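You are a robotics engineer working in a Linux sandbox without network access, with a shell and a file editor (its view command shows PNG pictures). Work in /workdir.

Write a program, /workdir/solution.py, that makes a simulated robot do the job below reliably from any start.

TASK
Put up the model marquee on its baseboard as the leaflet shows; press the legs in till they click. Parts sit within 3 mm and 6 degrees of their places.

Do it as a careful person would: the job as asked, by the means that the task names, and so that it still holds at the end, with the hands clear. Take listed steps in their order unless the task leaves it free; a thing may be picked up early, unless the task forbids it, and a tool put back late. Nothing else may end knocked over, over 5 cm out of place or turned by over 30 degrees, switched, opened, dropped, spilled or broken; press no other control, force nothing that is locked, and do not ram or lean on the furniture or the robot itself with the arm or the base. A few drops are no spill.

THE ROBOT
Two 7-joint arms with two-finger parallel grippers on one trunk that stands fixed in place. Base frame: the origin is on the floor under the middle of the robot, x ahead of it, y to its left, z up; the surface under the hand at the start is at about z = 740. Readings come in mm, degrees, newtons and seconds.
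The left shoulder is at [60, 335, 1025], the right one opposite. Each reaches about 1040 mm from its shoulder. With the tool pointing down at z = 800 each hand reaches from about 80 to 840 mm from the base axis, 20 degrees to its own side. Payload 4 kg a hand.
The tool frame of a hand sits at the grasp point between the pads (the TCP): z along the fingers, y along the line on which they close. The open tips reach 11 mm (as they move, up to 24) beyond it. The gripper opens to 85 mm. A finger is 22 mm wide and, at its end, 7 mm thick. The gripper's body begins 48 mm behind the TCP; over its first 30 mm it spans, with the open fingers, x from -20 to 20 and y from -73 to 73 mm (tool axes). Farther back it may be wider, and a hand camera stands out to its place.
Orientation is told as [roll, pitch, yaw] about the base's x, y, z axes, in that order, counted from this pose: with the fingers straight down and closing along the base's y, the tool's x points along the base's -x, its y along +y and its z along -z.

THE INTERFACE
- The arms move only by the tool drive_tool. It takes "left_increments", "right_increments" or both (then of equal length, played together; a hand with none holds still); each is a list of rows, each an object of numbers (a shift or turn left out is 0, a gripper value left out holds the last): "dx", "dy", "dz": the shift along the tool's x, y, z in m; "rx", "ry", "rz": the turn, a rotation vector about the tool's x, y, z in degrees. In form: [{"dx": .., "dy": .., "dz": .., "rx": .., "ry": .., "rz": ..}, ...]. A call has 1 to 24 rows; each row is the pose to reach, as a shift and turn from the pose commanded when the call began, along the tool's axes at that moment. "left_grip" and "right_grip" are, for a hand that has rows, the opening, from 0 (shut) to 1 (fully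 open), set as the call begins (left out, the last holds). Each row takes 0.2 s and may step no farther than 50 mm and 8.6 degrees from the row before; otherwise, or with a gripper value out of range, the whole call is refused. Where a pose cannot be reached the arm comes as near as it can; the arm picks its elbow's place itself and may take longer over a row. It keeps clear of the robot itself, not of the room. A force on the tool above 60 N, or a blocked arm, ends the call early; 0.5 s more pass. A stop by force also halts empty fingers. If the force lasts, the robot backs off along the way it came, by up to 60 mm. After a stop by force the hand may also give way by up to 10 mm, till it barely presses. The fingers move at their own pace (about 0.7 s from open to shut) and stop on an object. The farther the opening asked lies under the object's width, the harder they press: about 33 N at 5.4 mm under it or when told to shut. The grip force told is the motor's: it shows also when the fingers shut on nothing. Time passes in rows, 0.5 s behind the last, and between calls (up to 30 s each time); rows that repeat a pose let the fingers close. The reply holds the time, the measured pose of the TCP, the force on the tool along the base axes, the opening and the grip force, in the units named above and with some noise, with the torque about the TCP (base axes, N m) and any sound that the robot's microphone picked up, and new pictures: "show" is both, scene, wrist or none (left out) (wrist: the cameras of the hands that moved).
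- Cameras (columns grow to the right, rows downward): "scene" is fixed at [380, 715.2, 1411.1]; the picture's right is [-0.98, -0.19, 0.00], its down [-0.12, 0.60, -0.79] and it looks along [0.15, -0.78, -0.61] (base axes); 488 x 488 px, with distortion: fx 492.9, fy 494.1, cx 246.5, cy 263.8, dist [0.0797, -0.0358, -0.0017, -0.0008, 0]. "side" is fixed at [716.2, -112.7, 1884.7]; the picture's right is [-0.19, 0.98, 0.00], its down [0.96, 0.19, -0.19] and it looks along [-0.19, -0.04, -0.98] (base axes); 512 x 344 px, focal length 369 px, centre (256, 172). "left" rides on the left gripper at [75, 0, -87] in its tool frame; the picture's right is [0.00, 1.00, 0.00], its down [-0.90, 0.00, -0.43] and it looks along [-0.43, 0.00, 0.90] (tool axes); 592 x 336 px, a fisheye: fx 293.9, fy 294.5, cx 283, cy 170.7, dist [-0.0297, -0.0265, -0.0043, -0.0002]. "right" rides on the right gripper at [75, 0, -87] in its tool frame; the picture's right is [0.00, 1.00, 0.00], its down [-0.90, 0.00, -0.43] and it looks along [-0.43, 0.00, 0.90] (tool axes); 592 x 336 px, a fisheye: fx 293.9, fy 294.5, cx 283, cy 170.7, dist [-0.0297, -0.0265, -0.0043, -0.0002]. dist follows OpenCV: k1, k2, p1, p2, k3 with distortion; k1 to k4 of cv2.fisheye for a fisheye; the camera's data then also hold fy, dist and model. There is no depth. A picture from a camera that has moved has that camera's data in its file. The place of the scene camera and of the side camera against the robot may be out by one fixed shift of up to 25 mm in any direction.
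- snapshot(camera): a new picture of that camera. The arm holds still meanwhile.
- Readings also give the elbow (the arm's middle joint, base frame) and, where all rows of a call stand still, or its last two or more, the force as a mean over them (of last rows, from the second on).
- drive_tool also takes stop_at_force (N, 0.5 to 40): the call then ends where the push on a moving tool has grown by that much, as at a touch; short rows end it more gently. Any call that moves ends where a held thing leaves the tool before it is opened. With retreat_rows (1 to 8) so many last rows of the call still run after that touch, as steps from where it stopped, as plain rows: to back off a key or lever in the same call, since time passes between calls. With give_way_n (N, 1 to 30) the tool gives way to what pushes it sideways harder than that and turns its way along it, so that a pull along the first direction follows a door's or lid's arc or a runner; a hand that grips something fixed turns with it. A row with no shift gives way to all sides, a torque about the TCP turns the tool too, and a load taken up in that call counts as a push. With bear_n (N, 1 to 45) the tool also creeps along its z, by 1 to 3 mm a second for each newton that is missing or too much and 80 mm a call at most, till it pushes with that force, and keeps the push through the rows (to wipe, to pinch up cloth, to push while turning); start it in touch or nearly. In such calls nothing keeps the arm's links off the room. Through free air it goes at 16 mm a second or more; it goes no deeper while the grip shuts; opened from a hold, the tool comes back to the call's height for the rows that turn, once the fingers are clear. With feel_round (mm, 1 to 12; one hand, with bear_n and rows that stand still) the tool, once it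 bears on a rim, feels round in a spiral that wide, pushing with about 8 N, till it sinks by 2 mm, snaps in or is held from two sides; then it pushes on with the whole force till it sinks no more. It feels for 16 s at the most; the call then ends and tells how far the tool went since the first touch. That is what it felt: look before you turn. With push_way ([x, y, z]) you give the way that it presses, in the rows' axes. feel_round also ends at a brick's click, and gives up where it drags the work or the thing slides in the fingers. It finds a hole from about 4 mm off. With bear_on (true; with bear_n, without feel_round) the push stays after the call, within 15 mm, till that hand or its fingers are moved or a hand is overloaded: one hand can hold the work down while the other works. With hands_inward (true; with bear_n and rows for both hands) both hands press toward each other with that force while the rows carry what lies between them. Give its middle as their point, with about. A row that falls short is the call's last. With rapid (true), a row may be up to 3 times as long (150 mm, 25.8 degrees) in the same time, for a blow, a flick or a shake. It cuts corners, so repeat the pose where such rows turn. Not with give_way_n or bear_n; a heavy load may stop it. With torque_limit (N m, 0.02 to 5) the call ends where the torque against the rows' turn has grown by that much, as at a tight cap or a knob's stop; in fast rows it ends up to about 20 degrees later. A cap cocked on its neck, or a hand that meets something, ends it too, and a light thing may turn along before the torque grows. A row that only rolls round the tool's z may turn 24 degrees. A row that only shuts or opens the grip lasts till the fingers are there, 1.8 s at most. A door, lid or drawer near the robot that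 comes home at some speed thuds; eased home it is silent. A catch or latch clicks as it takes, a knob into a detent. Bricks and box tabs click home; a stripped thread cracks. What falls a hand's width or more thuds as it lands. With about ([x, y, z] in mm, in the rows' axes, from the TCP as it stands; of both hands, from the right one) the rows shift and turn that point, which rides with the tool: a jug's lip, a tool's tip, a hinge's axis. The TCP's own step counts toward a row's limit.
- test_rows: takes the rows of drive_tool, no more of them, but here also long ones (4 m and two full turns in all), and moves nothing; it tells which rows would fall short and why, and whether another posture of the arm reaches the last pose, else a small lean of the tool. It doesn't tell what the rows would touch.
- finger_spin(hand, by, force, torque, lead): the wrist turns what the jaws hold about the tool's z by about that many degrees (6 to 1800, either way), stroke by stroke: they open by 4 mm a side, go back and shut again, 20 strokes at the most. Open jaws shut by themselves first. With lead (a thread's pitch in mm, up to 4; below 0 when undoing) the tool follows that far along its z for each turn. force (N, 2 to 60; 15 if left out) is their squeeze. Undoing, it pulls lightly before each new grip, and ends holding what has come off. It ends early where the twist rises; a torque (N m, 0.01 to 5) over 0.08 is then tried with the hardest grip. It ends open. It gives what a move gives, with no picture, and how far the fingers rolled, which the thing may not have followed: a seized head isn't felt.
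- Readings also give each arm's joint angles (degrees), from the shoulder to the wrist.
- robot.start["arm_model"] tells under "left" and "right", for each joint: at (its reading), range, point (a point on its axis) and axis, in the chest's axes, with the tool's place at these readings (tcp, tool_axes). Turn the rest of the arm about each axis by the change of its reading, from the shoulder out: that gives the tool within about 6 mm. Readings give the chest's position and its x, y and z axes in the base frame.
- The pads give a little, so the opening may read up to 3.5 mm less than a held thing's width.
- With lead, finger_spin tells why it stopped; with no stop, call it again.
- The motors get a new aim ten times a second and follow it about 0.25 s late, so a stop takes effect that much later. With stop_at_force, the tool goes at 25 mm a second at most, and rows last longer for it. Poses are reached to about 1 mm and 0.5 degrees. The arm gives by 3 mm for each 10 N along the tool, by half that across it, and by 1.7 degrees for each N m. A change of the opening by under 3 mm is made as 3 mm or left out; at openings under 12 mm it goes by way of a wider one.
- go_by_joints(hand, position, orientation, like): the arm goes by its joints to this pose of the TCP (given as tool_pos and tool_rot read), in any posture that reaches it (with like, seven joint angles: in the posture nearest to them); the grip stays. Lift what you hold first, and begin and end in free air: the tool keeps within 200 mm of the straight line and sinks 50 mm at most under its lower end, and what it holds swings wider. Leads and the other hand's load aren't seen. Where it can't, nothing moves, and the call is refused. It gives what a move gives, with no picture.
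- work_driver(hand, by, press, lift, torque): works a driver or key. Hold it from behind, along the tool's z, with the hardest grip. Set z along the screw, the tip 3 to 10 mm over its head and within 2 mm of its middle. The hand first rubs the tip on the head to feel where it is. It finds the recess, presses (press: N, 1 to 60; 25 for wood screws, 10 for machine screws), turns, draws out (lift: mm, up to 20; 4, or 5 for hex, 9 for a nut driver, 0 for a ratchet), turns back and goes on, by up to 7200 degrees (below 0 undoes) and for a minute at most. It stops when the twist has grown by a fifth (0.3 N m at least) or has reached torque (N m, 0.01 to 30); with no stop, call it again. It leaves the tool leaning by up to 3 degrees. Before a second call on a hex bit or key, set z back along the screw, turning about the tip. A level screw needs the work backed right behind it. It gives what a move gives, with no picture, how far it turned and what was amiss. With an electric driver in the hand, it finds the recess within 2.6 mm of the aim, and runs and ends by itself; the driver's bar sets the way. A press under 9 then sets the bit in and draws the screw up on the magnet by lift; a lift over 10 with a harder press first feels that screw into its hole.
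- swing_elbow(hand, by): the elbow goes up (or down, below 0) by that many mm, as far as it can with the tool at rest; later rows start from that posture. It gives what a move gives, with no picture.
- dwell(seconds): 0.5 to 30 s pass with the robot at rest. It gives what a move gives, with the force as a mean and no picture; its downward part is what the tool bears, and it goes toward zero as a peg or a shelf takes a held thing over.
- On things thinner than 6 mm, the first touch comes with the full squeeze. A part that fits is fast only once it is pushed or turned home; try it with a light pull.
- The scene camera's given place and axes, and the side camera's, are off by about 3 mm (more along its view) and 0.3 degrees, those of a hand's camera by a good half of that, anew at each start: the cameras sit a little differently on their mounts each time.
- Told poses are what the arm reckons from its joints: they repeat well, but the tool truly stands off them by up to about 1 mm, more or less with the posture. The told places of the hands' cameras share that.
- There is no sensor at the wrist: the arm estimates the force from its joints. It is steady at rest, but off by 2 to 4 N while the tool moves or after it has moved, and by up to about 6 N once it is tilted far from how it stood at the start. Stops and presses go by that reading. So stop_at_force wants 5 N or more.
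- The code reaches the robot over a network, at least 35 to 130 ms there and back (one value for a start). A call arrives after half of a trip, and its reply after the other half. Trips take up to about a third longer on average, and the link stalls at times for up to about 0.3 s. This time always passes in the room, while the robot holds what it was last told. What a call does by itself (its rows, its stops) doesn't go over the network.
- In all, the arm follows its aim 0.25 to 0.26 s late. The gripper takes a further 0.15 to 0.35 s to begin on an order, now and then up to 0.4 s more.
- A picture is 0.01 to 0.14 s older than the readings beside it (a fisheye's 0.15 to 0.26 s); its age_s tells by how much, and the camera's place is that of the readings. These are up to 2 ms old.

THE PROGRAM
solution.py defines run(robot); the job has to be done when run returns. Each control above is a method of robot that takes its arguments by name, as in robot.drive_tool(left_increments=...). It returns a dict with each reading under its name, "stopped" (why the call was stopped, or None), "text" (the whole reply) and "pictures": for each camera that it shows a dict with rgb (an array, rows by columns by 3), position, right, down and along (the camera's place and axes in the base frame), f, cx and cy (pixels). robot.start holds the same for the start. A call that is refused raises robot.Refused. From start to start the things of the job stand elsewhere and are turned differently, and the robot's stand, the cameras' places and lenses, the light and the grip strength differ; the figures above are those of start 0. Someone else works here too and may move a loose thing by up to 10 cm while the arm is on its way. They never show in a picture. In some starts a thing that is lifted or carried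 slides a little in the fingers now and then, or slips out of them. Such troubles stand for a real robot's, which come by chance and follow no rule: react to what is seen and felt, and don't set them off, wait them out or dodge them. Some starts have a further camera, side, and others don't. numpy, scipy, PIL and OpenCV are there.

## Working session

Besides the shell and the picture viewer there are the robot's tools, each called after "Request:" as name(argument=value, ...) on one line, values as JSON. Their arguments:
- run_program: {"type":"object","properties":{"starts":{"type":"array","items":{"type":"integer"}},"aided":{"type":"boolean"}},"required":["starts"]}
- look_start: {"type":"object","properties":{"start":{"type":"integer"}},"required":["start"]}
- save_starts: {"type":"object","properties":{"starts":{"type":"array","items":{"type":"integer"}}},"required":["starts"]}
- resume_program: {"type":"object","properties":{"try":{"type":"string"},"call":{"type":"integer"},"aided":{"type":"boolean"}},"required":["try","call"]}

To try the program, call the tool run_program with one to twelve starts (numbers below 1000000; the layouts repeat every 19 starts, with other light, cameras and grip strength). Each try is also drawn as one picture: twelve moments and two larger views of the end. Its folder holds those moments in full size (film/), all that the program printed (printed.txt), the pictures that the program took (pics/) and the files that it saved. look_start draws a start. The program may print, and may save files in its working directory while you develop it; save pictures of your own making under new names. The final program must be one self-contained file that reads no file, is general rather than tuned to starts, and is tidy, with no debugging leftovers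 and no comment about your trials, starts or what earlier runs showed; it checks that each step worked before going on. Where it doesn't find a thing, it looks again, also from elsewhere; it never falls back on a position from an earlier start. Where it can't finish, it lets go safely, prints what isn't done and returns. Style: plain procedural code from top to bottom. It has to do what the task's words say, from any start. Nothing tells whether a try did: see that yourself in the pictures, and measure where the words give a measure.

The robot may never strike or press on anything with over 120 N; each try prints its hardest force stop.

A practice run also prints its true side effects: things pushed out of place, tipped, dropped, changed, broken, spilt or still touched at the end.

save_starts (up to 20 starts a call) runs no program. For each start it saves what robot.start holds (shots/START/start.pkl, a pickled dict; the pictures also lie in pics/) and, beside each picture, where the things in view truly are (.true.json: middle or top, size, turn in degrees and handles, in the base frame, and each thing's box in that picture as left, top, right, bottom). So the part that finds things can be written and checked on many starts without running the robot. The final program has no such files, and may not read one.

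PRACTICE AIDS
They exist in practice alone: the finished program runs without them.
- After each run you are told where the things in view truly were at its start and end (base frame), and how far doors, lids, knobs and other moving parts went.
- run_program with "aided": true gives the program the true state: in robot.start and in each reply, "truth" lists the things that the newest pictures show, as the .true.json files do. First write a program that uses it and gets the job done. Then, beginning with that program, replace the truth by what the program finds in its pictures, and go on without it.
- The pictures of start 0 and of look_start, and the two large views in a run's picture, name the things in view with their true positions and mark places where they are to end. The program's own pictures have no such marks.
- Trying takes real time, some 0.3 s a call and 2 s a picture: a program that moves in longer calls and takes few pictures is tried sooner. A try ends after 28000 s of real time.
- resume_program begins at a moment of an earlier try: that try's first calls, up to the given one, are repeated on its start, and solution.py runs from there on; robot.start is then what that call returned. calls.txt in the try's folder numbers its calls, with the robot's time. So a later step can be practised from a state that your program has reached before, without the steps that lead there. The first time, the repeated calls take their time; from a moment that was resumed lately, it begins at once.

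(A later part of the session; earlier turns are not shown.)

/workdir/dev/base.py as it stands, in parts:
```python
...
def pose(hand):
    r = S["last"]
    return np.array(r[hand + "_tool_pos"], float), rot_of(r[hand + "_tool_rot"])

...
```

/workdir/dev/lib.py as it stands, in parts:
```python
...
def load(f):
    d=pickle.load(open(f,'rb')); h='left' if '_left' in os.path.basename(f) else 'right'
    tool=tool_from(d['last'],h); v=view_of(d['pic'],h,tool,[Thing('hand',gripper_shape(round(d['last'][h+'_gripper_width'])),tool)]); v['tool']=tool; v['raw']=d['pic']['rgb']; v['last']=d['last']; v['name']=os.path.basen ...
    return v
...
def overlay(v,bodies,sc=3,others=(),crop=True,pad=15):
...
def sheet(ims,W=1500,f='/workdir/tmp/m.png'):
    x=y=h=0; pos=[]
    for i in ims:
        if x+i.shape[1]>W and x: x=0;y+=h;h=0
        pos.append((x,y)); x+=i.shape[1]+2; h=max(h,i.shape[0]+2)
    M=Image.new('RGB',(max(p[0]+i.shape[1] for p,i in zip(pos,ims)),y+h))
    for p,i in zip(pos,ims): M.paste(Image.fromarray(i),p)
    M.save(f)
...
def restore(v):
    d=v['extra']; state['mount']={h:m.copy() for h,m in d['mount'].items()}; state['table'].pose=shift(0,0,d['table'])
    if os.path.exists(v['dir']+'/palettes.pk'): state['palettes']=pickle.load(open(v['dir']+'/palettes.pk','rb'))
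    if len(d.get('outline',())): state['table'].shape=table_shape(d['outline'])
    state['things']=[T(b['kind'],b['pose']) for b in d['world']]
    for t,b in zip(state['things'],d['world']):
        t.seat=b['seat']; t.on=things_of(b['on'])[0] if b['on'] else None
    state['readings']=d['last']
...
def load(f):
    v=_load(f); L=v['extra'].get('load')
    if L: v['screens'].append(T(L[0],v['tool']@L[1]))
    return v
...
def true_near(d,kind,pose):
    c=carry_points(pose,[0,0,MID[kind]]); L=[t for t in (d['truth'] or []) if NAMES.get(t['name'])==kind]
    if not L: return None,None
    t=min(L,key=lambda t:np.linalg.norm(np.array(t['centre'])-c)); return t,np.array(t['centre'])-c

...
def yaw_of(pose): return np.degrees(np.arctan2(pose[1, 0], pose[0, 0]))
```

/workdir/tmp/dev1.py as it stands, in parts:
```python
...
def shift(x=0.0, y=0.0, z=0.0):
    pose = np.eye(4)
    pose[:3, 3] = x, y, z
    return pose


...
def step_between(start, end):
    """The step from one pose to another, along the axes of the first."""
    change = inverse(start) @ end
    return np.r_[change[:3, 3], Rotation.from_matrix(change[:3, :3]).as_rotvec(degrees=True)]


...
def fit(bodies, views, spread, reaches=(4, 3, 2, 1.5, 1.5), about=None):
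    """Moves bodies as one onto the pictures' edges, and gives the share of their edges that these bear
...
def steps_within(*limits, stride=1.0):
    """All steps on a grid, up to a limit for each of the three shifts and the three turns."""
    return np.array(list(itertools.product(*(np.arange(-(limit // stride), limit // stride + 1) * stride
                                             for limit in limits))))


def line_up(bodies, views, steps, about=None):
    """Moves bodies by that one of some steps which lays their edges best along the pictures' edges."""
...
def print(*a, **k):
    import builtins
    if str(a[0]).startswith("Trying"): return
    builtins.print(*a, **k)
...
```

```bash
cd /workdir && cat src/b_shapes.py | cut -c1-140 | head -190; cat dev/lib.py
```

```text
def pin(x, y, radius, low, high):
    return [rod(x, y, radius, low, high - radius, rims=(-1,)), ball(x, y, high - 0.8 * radius, 0.8 * radius)]


def slab(half_width, section):
    """A solid that reaches as far to both sides along x, with a convex section in y and z."""
    return solid([(x, y, z) for x in (-half_width, half_width) for y, z in section])


@functools.lru_cache(maxsize=None)
def gripper_shape(opening):
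    """The hand in its tool frame, a little larger than it is."""
    half = opening / 2
    tip = np.sqrt(57.15 ** 2 - (half - 5) ** 2) - 32.5
    pieces = [box((-32, 32), (-40, 40), (-100, -63)), rod(0, 0, 47, -310, -85),
              box((-60, -30), (-18, 18), (-145, -90)), box((30, 90), (-50, 50), (-200, -150)),
              box((40, 102), (-20, 20), (-125, -90))]
    for side in (-1, 1):
        pad = [(half - 0.3, tip), (half + 8.5, tip), (half + 8.5, tip - 40), (half - 0.3, tip - 40)]
        back = [(half + 2, tip - 10), (half + 15, tip - 16), (half + 17, tip - 48), (half + 2, tip - 48)]
        inner = [(half + 1, tip - 46), (half + 16, tip - 46), (22, -80), (5, -74)]
        outer = [(half + 12, tip - 45), (half + 33, tip - 45), (max(69, half + 33), -68), (69, -95), (20, -85)]
        for width, section in ((11, pad), (10, back), (20, inner), (14.5, outer)):
            pieces.append(slab(width, [(side * y, z) for y, z in section]))
    return shape_of(pieces)


def pads_shape():
    """The edges of the wide open pads, in the tool frame."""
    edges = []
    for side in (-1, 1):
        y, face = side * 43.3, np.array([0, -side, 0])
        edges += [segment((-11.5, y, -24), (-11.5, y, 8), face, face),
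                  segment((11.5, y, -24), (11.5, y, 2), face, face),
                  segment((-8, y, 11.5), (7, y, 11.5), face, face)]
    return {"edges": np.vstack(edges), "hulls": [], "bounds": [], "rods": [], "balls": [], "middle": np.zeros(3)}


def board_shape():
    lawn = [(-143, -98, LAWN_Z), (143, -98, LAWN_Z), (143, 98, LAWN_Z), (-143, 98, LAWN_Z)]
    pieces = [box((-149.3, 149.3), (-104.3, 104.3), (0, LAWN_Z)),
              {"edges": [segment(lawn[k - 1], lawn[k], UP, UP) for k in range(4)]}]
    for x, y in itertools.product(FRAME_XS, EAVE_YS):
        pieces += [rod(x, y, 9.75, LAWN_Z, 34), hole(x, y, 33.9, 5.2)]
    return shape_of(pieces)


def truss_shape():
    pieces = [box((-5.8, 5.8), (-6, 6), (21, 62)), box((-70, 70), (-6, 6), (15, 22))] + pin(0, 0, 2.25, 62, 84)
    for side in (-1, 1):
        rafter = [(67.8, 24.2), (5.5, 58.2), (1.6, 51), (63.9, 17)]
        pieces += [solid([(side * x, y, z) for x, z in rafter for y in (-6, 6)]), rod(side * 75, 0, 7.2, 0, 22)]
        pieces += pin(side * 75, 0, 2.25, 22, 34)
    return shape_of(pieces)


def rail_shape():
    holes = [hole(x, 0, 5 + 5 * face, 2.9, face) for x in FRAME_XS for face in (-1, 1)]
    return shape_of([box((-127, 127), (-6.5, 6.5), (0, 10))] + holes)


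def bay_shape():
    pieces = [box((-23.5, 23.5), (-7, 7), (63, 80)), box((-48.2, 48.2), (-7.7, 7.7), (61, 63.5))]
    for side in (-1, 1):
        slope = unit(np.array([0, side * 42.5, 79.7]))
        stripes = [segment((x, side * 7.7, 63.5), (x, side * 87.4, 21), slope, slope)
                   for x in 13.75 * np.arange(-2.5, 3)]
        pieces += [slab(48.2, [(side * 7.7, 63.5), (side * 87.4, 21), (side * 87.4, 18.5), (side * 7.7, 61)]),
                   box((-48.2, 48.2), (side * 85, side * 87.4), (3, 21)), {"edges": stripes}]
    return shape_of(pieces)


def table_shape(corners):
    return shape_of([solid([(x, y, z) for x, y in corners for z in (-5, 0)])])


FRAME_XS = (-115, 0, 115)
EAVE_YS = (-75, 75)
LAWN_Z = 18.6
ROUND = ("leg", "finial")
SHAPES = {
    "board": board_shape(),
    "leg": shape_of([rod(0, 0, 5, 0, 96)] + pin(0, 0, 2.95, 96, 108)),
    "truss": truss_shape(),
    "rail": rail_shape(),
    "finial": shape_of([rod(0, 0, 6.7, 0, 13.5), rod(0, 0, 3, 13.5, 17, rims=()), ball(0, 0, 22.7, 7.5)]),
    "bay": bay_shape(),
    "leg rack": shape_of([box((-75, 75), (-47, 47), (0, 29.5))]),
    "truss rack": shape_of([box((-90, 90), (-75, 75), (0, 10))]),
    "rail rack": shape_of([box((-85, 85), (-45.2, 45.2), (0, 4))]
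                          + [box((x - 5, x + 5), (-45.2, 45.2), (4, 15)) for x in (-70, 70)]),
    "leaflet": shape_of([slab(210, [(0, 0), (0, 6), (148, 263), (190, 0)])]),
}


import glob,pickle,sys,json,os,time
for _f in sorted(glob.glob('/workdir/src/*.py')): exec(compile(open(_f).read(),_f,'exec'))
from PIL import Image
np.set_printoptions(precision=2,suppress=True,linewidth=200)
state.update(mount={h:np.eye(4) for h in HANDS},things=[],table=Thing('table',table_shape([(200,-700),(200,700),(1000,700),(1000,-700)]),shift(0,0,740)),lost=[],mishaps=[],aim=dict.fromkeys(HANDS),load=dict.fromkeys(HANDS),shoulder={h:np.array([60,335*SIDE[h],1025.]) for h in HANDS})
def T(kind,pose): return Thing(kind,SHAPES[kind],pose)
def tool_from(r,h): return shift(*r[h+'_tool_pos'])@turn('xyz',r[h+'_tool_rot'])@FINGERS_DOWN
def load(f):
    d=pickle.load(open(f,'rb')); h='left' if '_left' in os.path.basename(f) else 'right'
    tool=tool_from(d['last'],h); v=view_of(d['pic'],h,tool,[Thing('hand',gripper_shape(round(d['last'][h+'_gripper_width'])),tool)]); v['tool']=tool; v['raw']=d['pic']['rgb']; v['last']=d['last']; v['name']=os.path.basename(f); v['extra']=d; v['dir']=os.path.dirname(f)
    return v
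def loads(pat): return [load(f) for f in sorted(glob.glob('/workdir/runs/'+pat))]
def overlay(v,bodies,sc=3,others=(),crop=True,pad=15):
    im=cv2.resize(np.ascontiguousarray(v['raw']),None,fx=sc,fy=sc,interpolation=cv2.INTER_CUBIC)
    allp=[]
    for b in bodies:
        _,px,_=seen_edges(v,[b]); allp.append(px)
        for p in px: cv2.circle(im,tuple(np.round(((p+.5)*sc-.5)*16).astype(int)),12,(255,0,255),-1,cv2.LINE_AA,4)
    allp=np.vstack(allp)
    if crop and len(allp):
        lo=np.maximum(allp.min(0)-pad,0)*sc; hi=(allp.max(0)+pad)*sc
        im=im[int(lo[1]):int(hi[1]),int(lo[0]):int(hi[0])]
    return im
def sheet(ims,W=1500,f='/workdir/tmp/m.png'):
    x=y=h=0; pos=[]
    for i in ims:
        if x+i.shape[1]>W and x: x=0;y+=h;h=0
        pos.append((x,y)); x+=i.shape[1]+2; h=max(h,i.shape[0]+2)
    M=Image.new('RGB',(max(p[0]+i.shape[1] for p,i in zip(pos,ims)),y+h))
    for p,i in zip(pos,ims): M.paste(Image.fromarray(i),p)
    M.save(f)
def rectify(v,T,xs,ys,sc=6,grid=10):
    X,Y=np.meshgrid(np.arange(xs[0],xs[1],1/sc),np.arange(ys[1],ys[0],-1/sc))
    px=project(v,carry_points(T,np.stack([X,Y,0*X],-1)))
    im=cv2.remap(v['raw'],px.astype(np.float32),None,cv2.INTER_CUBIC)
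    if grid:
      for x in range(int(np.ceil(xs[0]/grid))*grid,xs[1],grid):
        for y in range(int(np.ceil(ys[0]/grid))*grid,ys[1],grid):
            cv2.drawMarker(im,(int((x-xs[0])*sc),int((ys[1]-y)*sc)),(255,0,255) if x and y else (0,0,255),cv2.MARKER_CROSS,5)
    return im
NOM=shift(75,0,-87.7)@turn('y',-25.5)@turn('z',90)
def truth(s):
    th={}
    for f in glob.glob(f'/workdir/shots/{s%19}/pics/*.true.json'):
        for t in json.load(open(f))['things']: th[(t['name'],tuple(t['centre']))]=t
    out={}
    for t in th.values():
        k={'model baseboard':'board','roof truss':'truss','roof rail':'rail','ball finial':'finial','striped roof bay':'bay','marquee leg':'leg'}[t['name']]
        out.setdefault(k,[]).append(upright(*t['centre'][:2],t['foot_top_z'][0],t['yaw']+90*(k=='truss')))
    for k in('truss','rail'):
        out[k+' rack']=[upright(*np.mean([p[:2,3] for p in out[k]],0),740,yaw_of(out[k][0]))]
    P=np.array([p[:2,3] for p in out['leg']]); D=np.linalg.norm(P[:,None]-P,axis=2); i,j=np.unravel_index(D.argmax(),D.shape)
    out['leg rack']=[upright(*(P[i]+P[j])/2,740,yaw_of(out['leg'][0]))]
    return out
def restore(v):
    d=v['extra']; state['mount']={h:m.copy() for h,m in d['mount'].items()}; state['table'].pose=shift(0,0,d['table'])
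    if os.path.exists(v['dir']+'/palettes.pk'): state['palettes']=pickle.load(open(v['dir']+'/palettes.pk','rb'))
    if len(d.get('outline',())): state['table'].shape=table_shape(d['outline'])
    state['things']=[T(b['kind'],b['pose']) for b in d['world']]
    for t,b in zip(state['things'],d['world']):
        t.seat=b['seat']; t.on=things_of(b['on'])[0] if b['on'] else None
    state['readings']=d['last']
_load=load
def load(f):
    v=_load(f); L=v['extra'].get('load')
    if L: v['screens'].append(T(L[0],v['tool']@L[1]))
    return v
def label(im,t):
    im=np.ascontiguousarray(im); cv2.putText(im,str(t),(3,13),cv2.FONT_HERSHEY_SIMPLEX,0.45,(255,255,0),1,cv2.LINE_AA); return im
NAMES={'model baseboard':'board','roof truss':'truss','roof rail':'rail','ball finial':'finial','striped roof bay':'bay','marquee leg':'leg'}
MID={'leg':54,'truss':42,'rail':5,'finial':15,'bay':40,'board':17}
def true_near(d,kind,pose):
    c=carry_points(pose,[0,0,MID[kind]]); L=[t for t in (d['truth'] or []) if NAMES.get(t['name'])==kind]
    if not L: return None,None
    t=min(L,key=lambda t:np.linalg.norm(np.array(t['centre'])-c)); return t,np.array(t['centre'])-c

def dbg(*a): print(*a)
def yaw_of(pose): return np.degrees(np.arctan2(pose[1, 0], pose[0, 0]))
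```

```bash
cd /workdir && sed -n 1,110p src/g_plan.py | cut -c1-140
```

```text
# ---------------------------------------------------------------- choosing a grasp

PINCHES = {  # where a part may be pinched across y: the pose, the width there, what it is good for, its cost
    "leg": [(shift(0, 0, 82), 10, "building", 0), (shift(0, 0, 55), 10, "building", 1.5),
            (shift(0, 0, 104.3), 6, "pressing", 4),
            *((shift(0, 0, z) @ turn("y", 90), 10, "moving", 3 + abs(z - 50) / 30) for z in (8, 30, 50, 70, 90))],
    "truss": [(shift(0, 0, 52), 12, "building", 0), (shift(-35, 0, 37.5), 12, "building", 2.5),
              (shift(35, 0, 37.5), 12, "building", 3), (upright(0, 0, 74, 90), 4.5, "moving", 3),
              (shift(0, 0, 49.5) @ turn("x", 90), 69, "moving", 4),
              *((upright(x, 0, 3, 90) @ turn("y", 90), 14.4, "moving", 6) for x in (-75, 75))],
    "rail": [*((shift(x, 0, 5), 13, "building", cost) for x, cost in ((-40, 0), (40, 0.5), (-90, 2), (90, 2.5))),
             *((shift(x, 0, 5) @ turn("x", roll), width, "moving", 3 + (x / 80) ** 2)
               for x in (-122, -95, -60, 15, 60, 95, 122) for roll, width in ((0, 13), (90, 10)))],
    "finial": [(shift(0, 0, 22.7), 15, "building", 0), (shift(0, 0, 22.7) @ turn("y", 90), 15, "moving", 3),
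               (shift(0, 0, 6) @ turn("y", 90), 13.4, "moving", 4), (shift(0, 0, 15) @ turn("x", 90), 30, "moving", 5)],
    "bay": [(shift(0, 0, 75), 14, "building", 0),
            *((shift(x, 86.2, 9) @ turn("y", 180), 2.4, "moving", 4) for x in (-38, 0, 38))],
}
BITES = {  # where on the pads the part is pinched: cost
    (0, 10): 0, (0, 13.5): 0.3, (0, 17): 0.6, (0, 18.5): 1, (0, 20): 1.5, (-8, 21): 2.5, (8, 21): 2.5,
}
GAPS = {17: 0, 10: 0.5, 6: 4}  # how much wider than the part the fingers open: cost


def like_turns(kind):
    """The turns about its upright that leave a kind of part as it is."""
    return [turn("z", yaw) for yaw in range(0, 360, 15 if kind in ROUND else 180)]


def clashes(shape, other, pose):
    """Whether a shape meets another that has a pose in its frame."""
    return (inside(shape["hulls"], carry_points(pose, other["skin"]), 0.3).any()
            or inside(other["hulls"], carry_points(inverse(pose), shape["skin"]), 0.3).any())


@functools.lru_cache(maxsize=None)
def grasps_of(kind):
    """All grasps in which the hand touches a part with its pads alone, the best first."""
    grasps = []
    for pinch, bite, gap, lean in itertools.product(PINCHES[kind], BITES, GAPS, range(-90, 91, 10)):
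        place, width, use, cost = pinch
        tool = place @ turn("y", lean) @ FINGERS_DOWN @ shift(-bite[0], 0, -bite[1])
        opening = round(np.clip(width + gap, 12, FULL_OPENING))
        if not any(clashes(SHAPES[kind], gripper_shape(span), tool) for span in (round(width + 3), opening)):
            grasps.append(Grasp(tool, width, opening, use, cost + BITES[bite] + GAPS[gap] + (lean / 25) ** 2))
    return sorted(grasps, key=lambda grasp: grasp.cost)


def awkwardness(hand, tool, opening, ceilings):
    """What it costs to come down to a pose: strain of the arm, lack of room, and mishaps there."""
    if tool[2, 2] > -0.25 or abs(tool[2, 1]) > 0.8:
        return np.inf
    worst = worst_strain(hand, [tool, backed(tool, 60)])
    if worst >= 1:
        return np.inf
    points = carry_points(tool, gripper_shape(opening)["skin"])
    if headroom(ceilings[0], points) < 0.2:
        return np.inf
    tight = sum(headroom(ceiling, points) < 0.2 for ceiling in ceilings[1:])
    mishaps = sum(np.less(gap_between(tool, other), (130, 12)).all() for other in state["mishaps"])
    return (3 * worst ** 2 + 0.3 * tight ** 2 + 8 * tool[2, 1] ** 2 + 2 * mishaps
            + abs(posture_for(hand, tool)[6] - 60) / 1000)


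def ceilings_for(hand, part):
    tops = height_map(hand, part)
    return [widened(tops, margin) for margin in (0, 2.5, 5, 12)]


def easiest(hand, kind, poses, grasp, ceilings):
    """Of some poses of a part and their like turns, the two in which a grasp costs least, with that cost."""
    poses = [pose @ like for like in like_turns(kind) for pose in poses]
    costs = [awkwardness(hand, pose @ grasp.pose, grasp.opening, ceilings) for pose in poses]
    return [(costs[k], poses[k]) for k in np.argsort(costs)[:2] if np.isfinite(costs[k])]


def plan_move(parts, targets, grasps):
    """The best hand, part, grasp, and poses of the part before and after, to reach one of some targets."""
    kind, least, plan = parts[0].kind, np.inf, None
    rooms = {(hand, part): ceilings_for(hand, part) for hand in HANDS for part in parts}
    for grasp, ((hand, part), ceilings) in itertools.product(grasps, rooms.items()):
        basic = grasp.cost + 0.3 * (gap_between(tool_pose(hand), parking_of(hand))[0] < 20)
        starts = easiest(hand, kind, [part.pose], grasp, ceilings) if basic < least else []
        ends = easiest(hand, kind, targets, grasp, ceilings) if starts and basic + starts[0][0] < least else []
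        for (first, start), (second, end) in itertools.product(starts, ends):
            if basic + first + second < least:
                skin = np.vstack([gripper_shape(grasp.opening)["skin"],
                                  carry_points(inverse(grasp.pose), part.shape["skin"])])
                worst = worst_strain(hand, route(hand, start @ grasp.pose, end @ grasp.pose, skin, ceilings[0]))
                if worst < 1 and basic + first + second + 2 * worst ** 2 < least:
                    least, plan = basic + first + second + 2 * worst ** 2, (hand, part, grasp, start, end)
    return plan


def remoteness(points):
    """How far places are from where the hands work best."""
    return np.hypot(points[..., 0] - 520, 0.6 * (np.abs(points[..., 1]) - 200))


def free_spots(part, tops):
    """Some places on the table, within easy reach, that have room for a part and the hand."""
    places = map_points(table_z())
    on_table = inside(state["table"].shape["hulls"], map_points(-1.0).reshape(-1, 3)).reshape(MAP_SIZE)
    room = CELL * cv2.distanceTransform(np.uint8(on_table & (tops < table_z() + 1)), cv2.DIST_L2, 5)
    wanted = np.linalg.norm(part.shape["skin"] - part.shape["middle"], axis=1).max() / 2 + 75
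    far = np.linalg.norm(places - middle_of(part), axis=2)
    costs, spots = remoteness(places) + 0.4 * far + 20 * np.maximum(wanted - room, 0), []
    for _ in range(6):
        spots.append(places[np.unravel_index(costs.argmin(), costs.shape)])
        costs[np.linalg.norm(places - spots[-1], axis=2) < 70] = np.inf
```

```bash
cd /workdir && cat > dev/s1.py <<'E'
exec(open('/workdir/dev/lib.py').read())
v=load(glob.glob('/workdir/runs/024_start232/s0175_*')[0]); restore(v)
L=v['screens'][1]; p0=L.pose.copy()
for lim,st in (((2,0,10,0,4,60),2.),((4,0,12,0,4,90),2.),((3,0,12,0,3,90),1.5)):
    L.pose=p0.copy(); t=time.time()
    about=L.pose@shift(0,0,62)
    S=steps_within(*lim,stride=st)-(0,0,10,0,0,0)
    line_up([L],[v],S,about)
    print(len(S),step_between(p0,L.pose))
    sh=fit([L],[v],(1,0.5,1,0.5,1,1),(3,2,2),L.pose@shift(0,0,73))
    print(sh,step_between(p0,L.pose),yaw_of(L.pose),true_near(v['extra'],'truss',L.pose),time.time()-t)
sheet([overlay(v,[L],3,crop=False)],1800)
E
python3 dev/s1.py
```

```text
10065 [ 4.29  0.45 -3.85 -0.   -4.   12.  ]
0.1777547475532261 [ 4.52  0.61 -3.83  0.17 -4.   12.08] 9.3556528236001 ({'name': 'roof truss', 'centre': [681.0, -144.0, 907.0], 'size': [14.0, 164.0, 84.0], 'yaw': -74.0, 'tilt': 2, 'foot_top_z': [862.0, 953.0]}, array([ -3.43,  -0.36, -23.51])) 0.3161332607269287
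29575 [ 4.29  0.45 -3.85 -0.   -4.   12.  ]
0.1777547475532261 [ 4.52  0.61 -3.83  0.17 -4.   12.08] 9.3556528236001 ({'name': 'roof truss', 'centre': [681.0, -144.0, 907.0], 'size': [14.0, 164.0, 84.0], 'yaw': -74.0, 'tilt': 2, 'foot_top_z': [862.0, 953.0]}, array([ -3.43,  -0.36, -23.51])) 0.7433445453643799Traceback (most recent call last):
  File "/workdir/dev/s1.py", line 8, in <module>
    line_up([L],[v],S,about)
    ~~~~~~~^^^^^^^^^^^^^^^^^
  File "/workdir/src/c_vision.py", line 195, in line_up
    scores += (sample(field, project(view, carry_points(about, moved))) * wanted).sum(axis=(1, 2))
               ~~~~~~^^^^^^^^^^^^^^^^^^^^^^^^^^^^^^^^^^^^^^^^^^^^^^^^^^
  File "/workdir/src/c_vision.py", line 55, in sample
    return cv2.remap(image, pixels.astype(np.float32), None, cv2.INTER_LINEAR)
           ~~~~~~~~~^^^^^^^^^^^^^^^^^^^^^^^^^^^^^^^^^^^^^^^^^^^^^^^^^^^^^^^^^^
cv2.error: OpenCV(4.12.0) /io/opencv/modules/imgproc/src/imgwarp.cpp:1713: error: (-215:Assertion failed) dst.cols < SHRT_MAX && dst.rows < SHRT_MAX && src.cols < SHRT_MAX && src.rows < SHRT_MAX in function 'remap'
```

```bash
cd /workdir && cat > dev/s1.py <<'E'
exec(open('/workdir/dev/lib.py').read())
v=load(glob.glob('/workdir/runs/024_start232/s0175_*')[0]); restore(v)
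L=v['screens'][1]; p0=L.pose.copy()
for lim,st in (((4,0,14,0,4,60),2.),((6,0,14,0,4,50),2.),((6,0,14,0,2,60),2.),((6,0,15,0,3,90),3.)):
    L.pose=p0@shift(0,0,-28); t=time.time()
    S=steps_within(*lim,stride=st)
    line_up([L],[v],S,L.pose@shift(0,0,73))
    print(len(S),step_between(p0,L.pose))
    sh=fit([L],[v],[2]*6,about=L.pose@shift(0,0,73))
    print(sh,step_between(p0,L.pose),yaw_of(L.pose),true_near(v['extra'],'truss',L.pose)[1],time.time()-t)
sheet([overlay(v,[L],2,crop=False)],1800)
E
python3 dev/s1.py
```

```text
22875 [  2.   0. -28.  -0.   0.  20.]
0.32454644162220775 [  0.13  -0.84 -27.24  -0.65   1.32  19.14] 16.38036531525208 [-2.72  0.1  -0.19] 0.6974821090698242
26775 [  2.   0. -28.  -0.   0.  20.]
0.32454644162220775 [  0.13  -0.84 -27.24  -0.65   1.32  19.14] 16.38036531525208 [-2.72  0.1  -0.19] 0.485914945602417
19215 [  2.   0. -28.  -0.   0.  20.]
0.32454644162220775 [  0.13  -0.84 -27.24  -0.65   1.32  19.14] 16.38036531525208 [-2.72  0.1  -0.19] 0.3309667110443115
10065 [  0.74   0.69 -24.9   -0.    -3.    21.  ]
0.29022006863513305 [  1.32  -0.14 -25.4   -0.62  -2.35  20.12] 17.40183008108978 [-1.29 -0.19 -2.01] 0.17869901657104492
```

View /workdir/tmp/m.png

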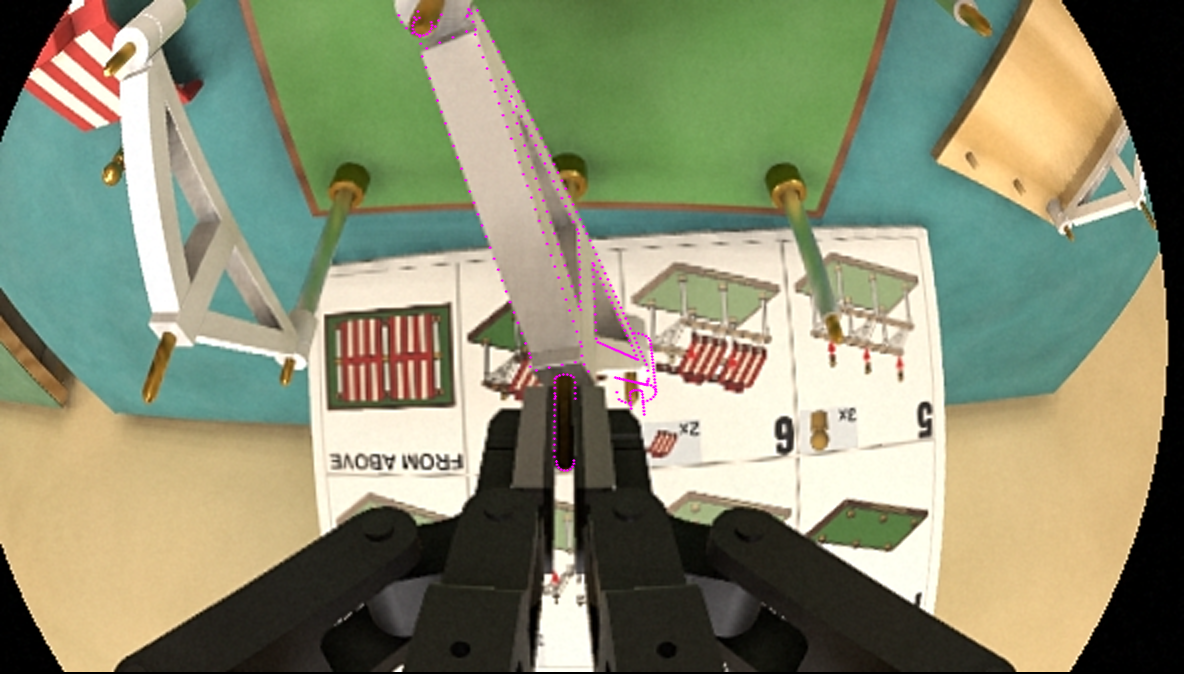

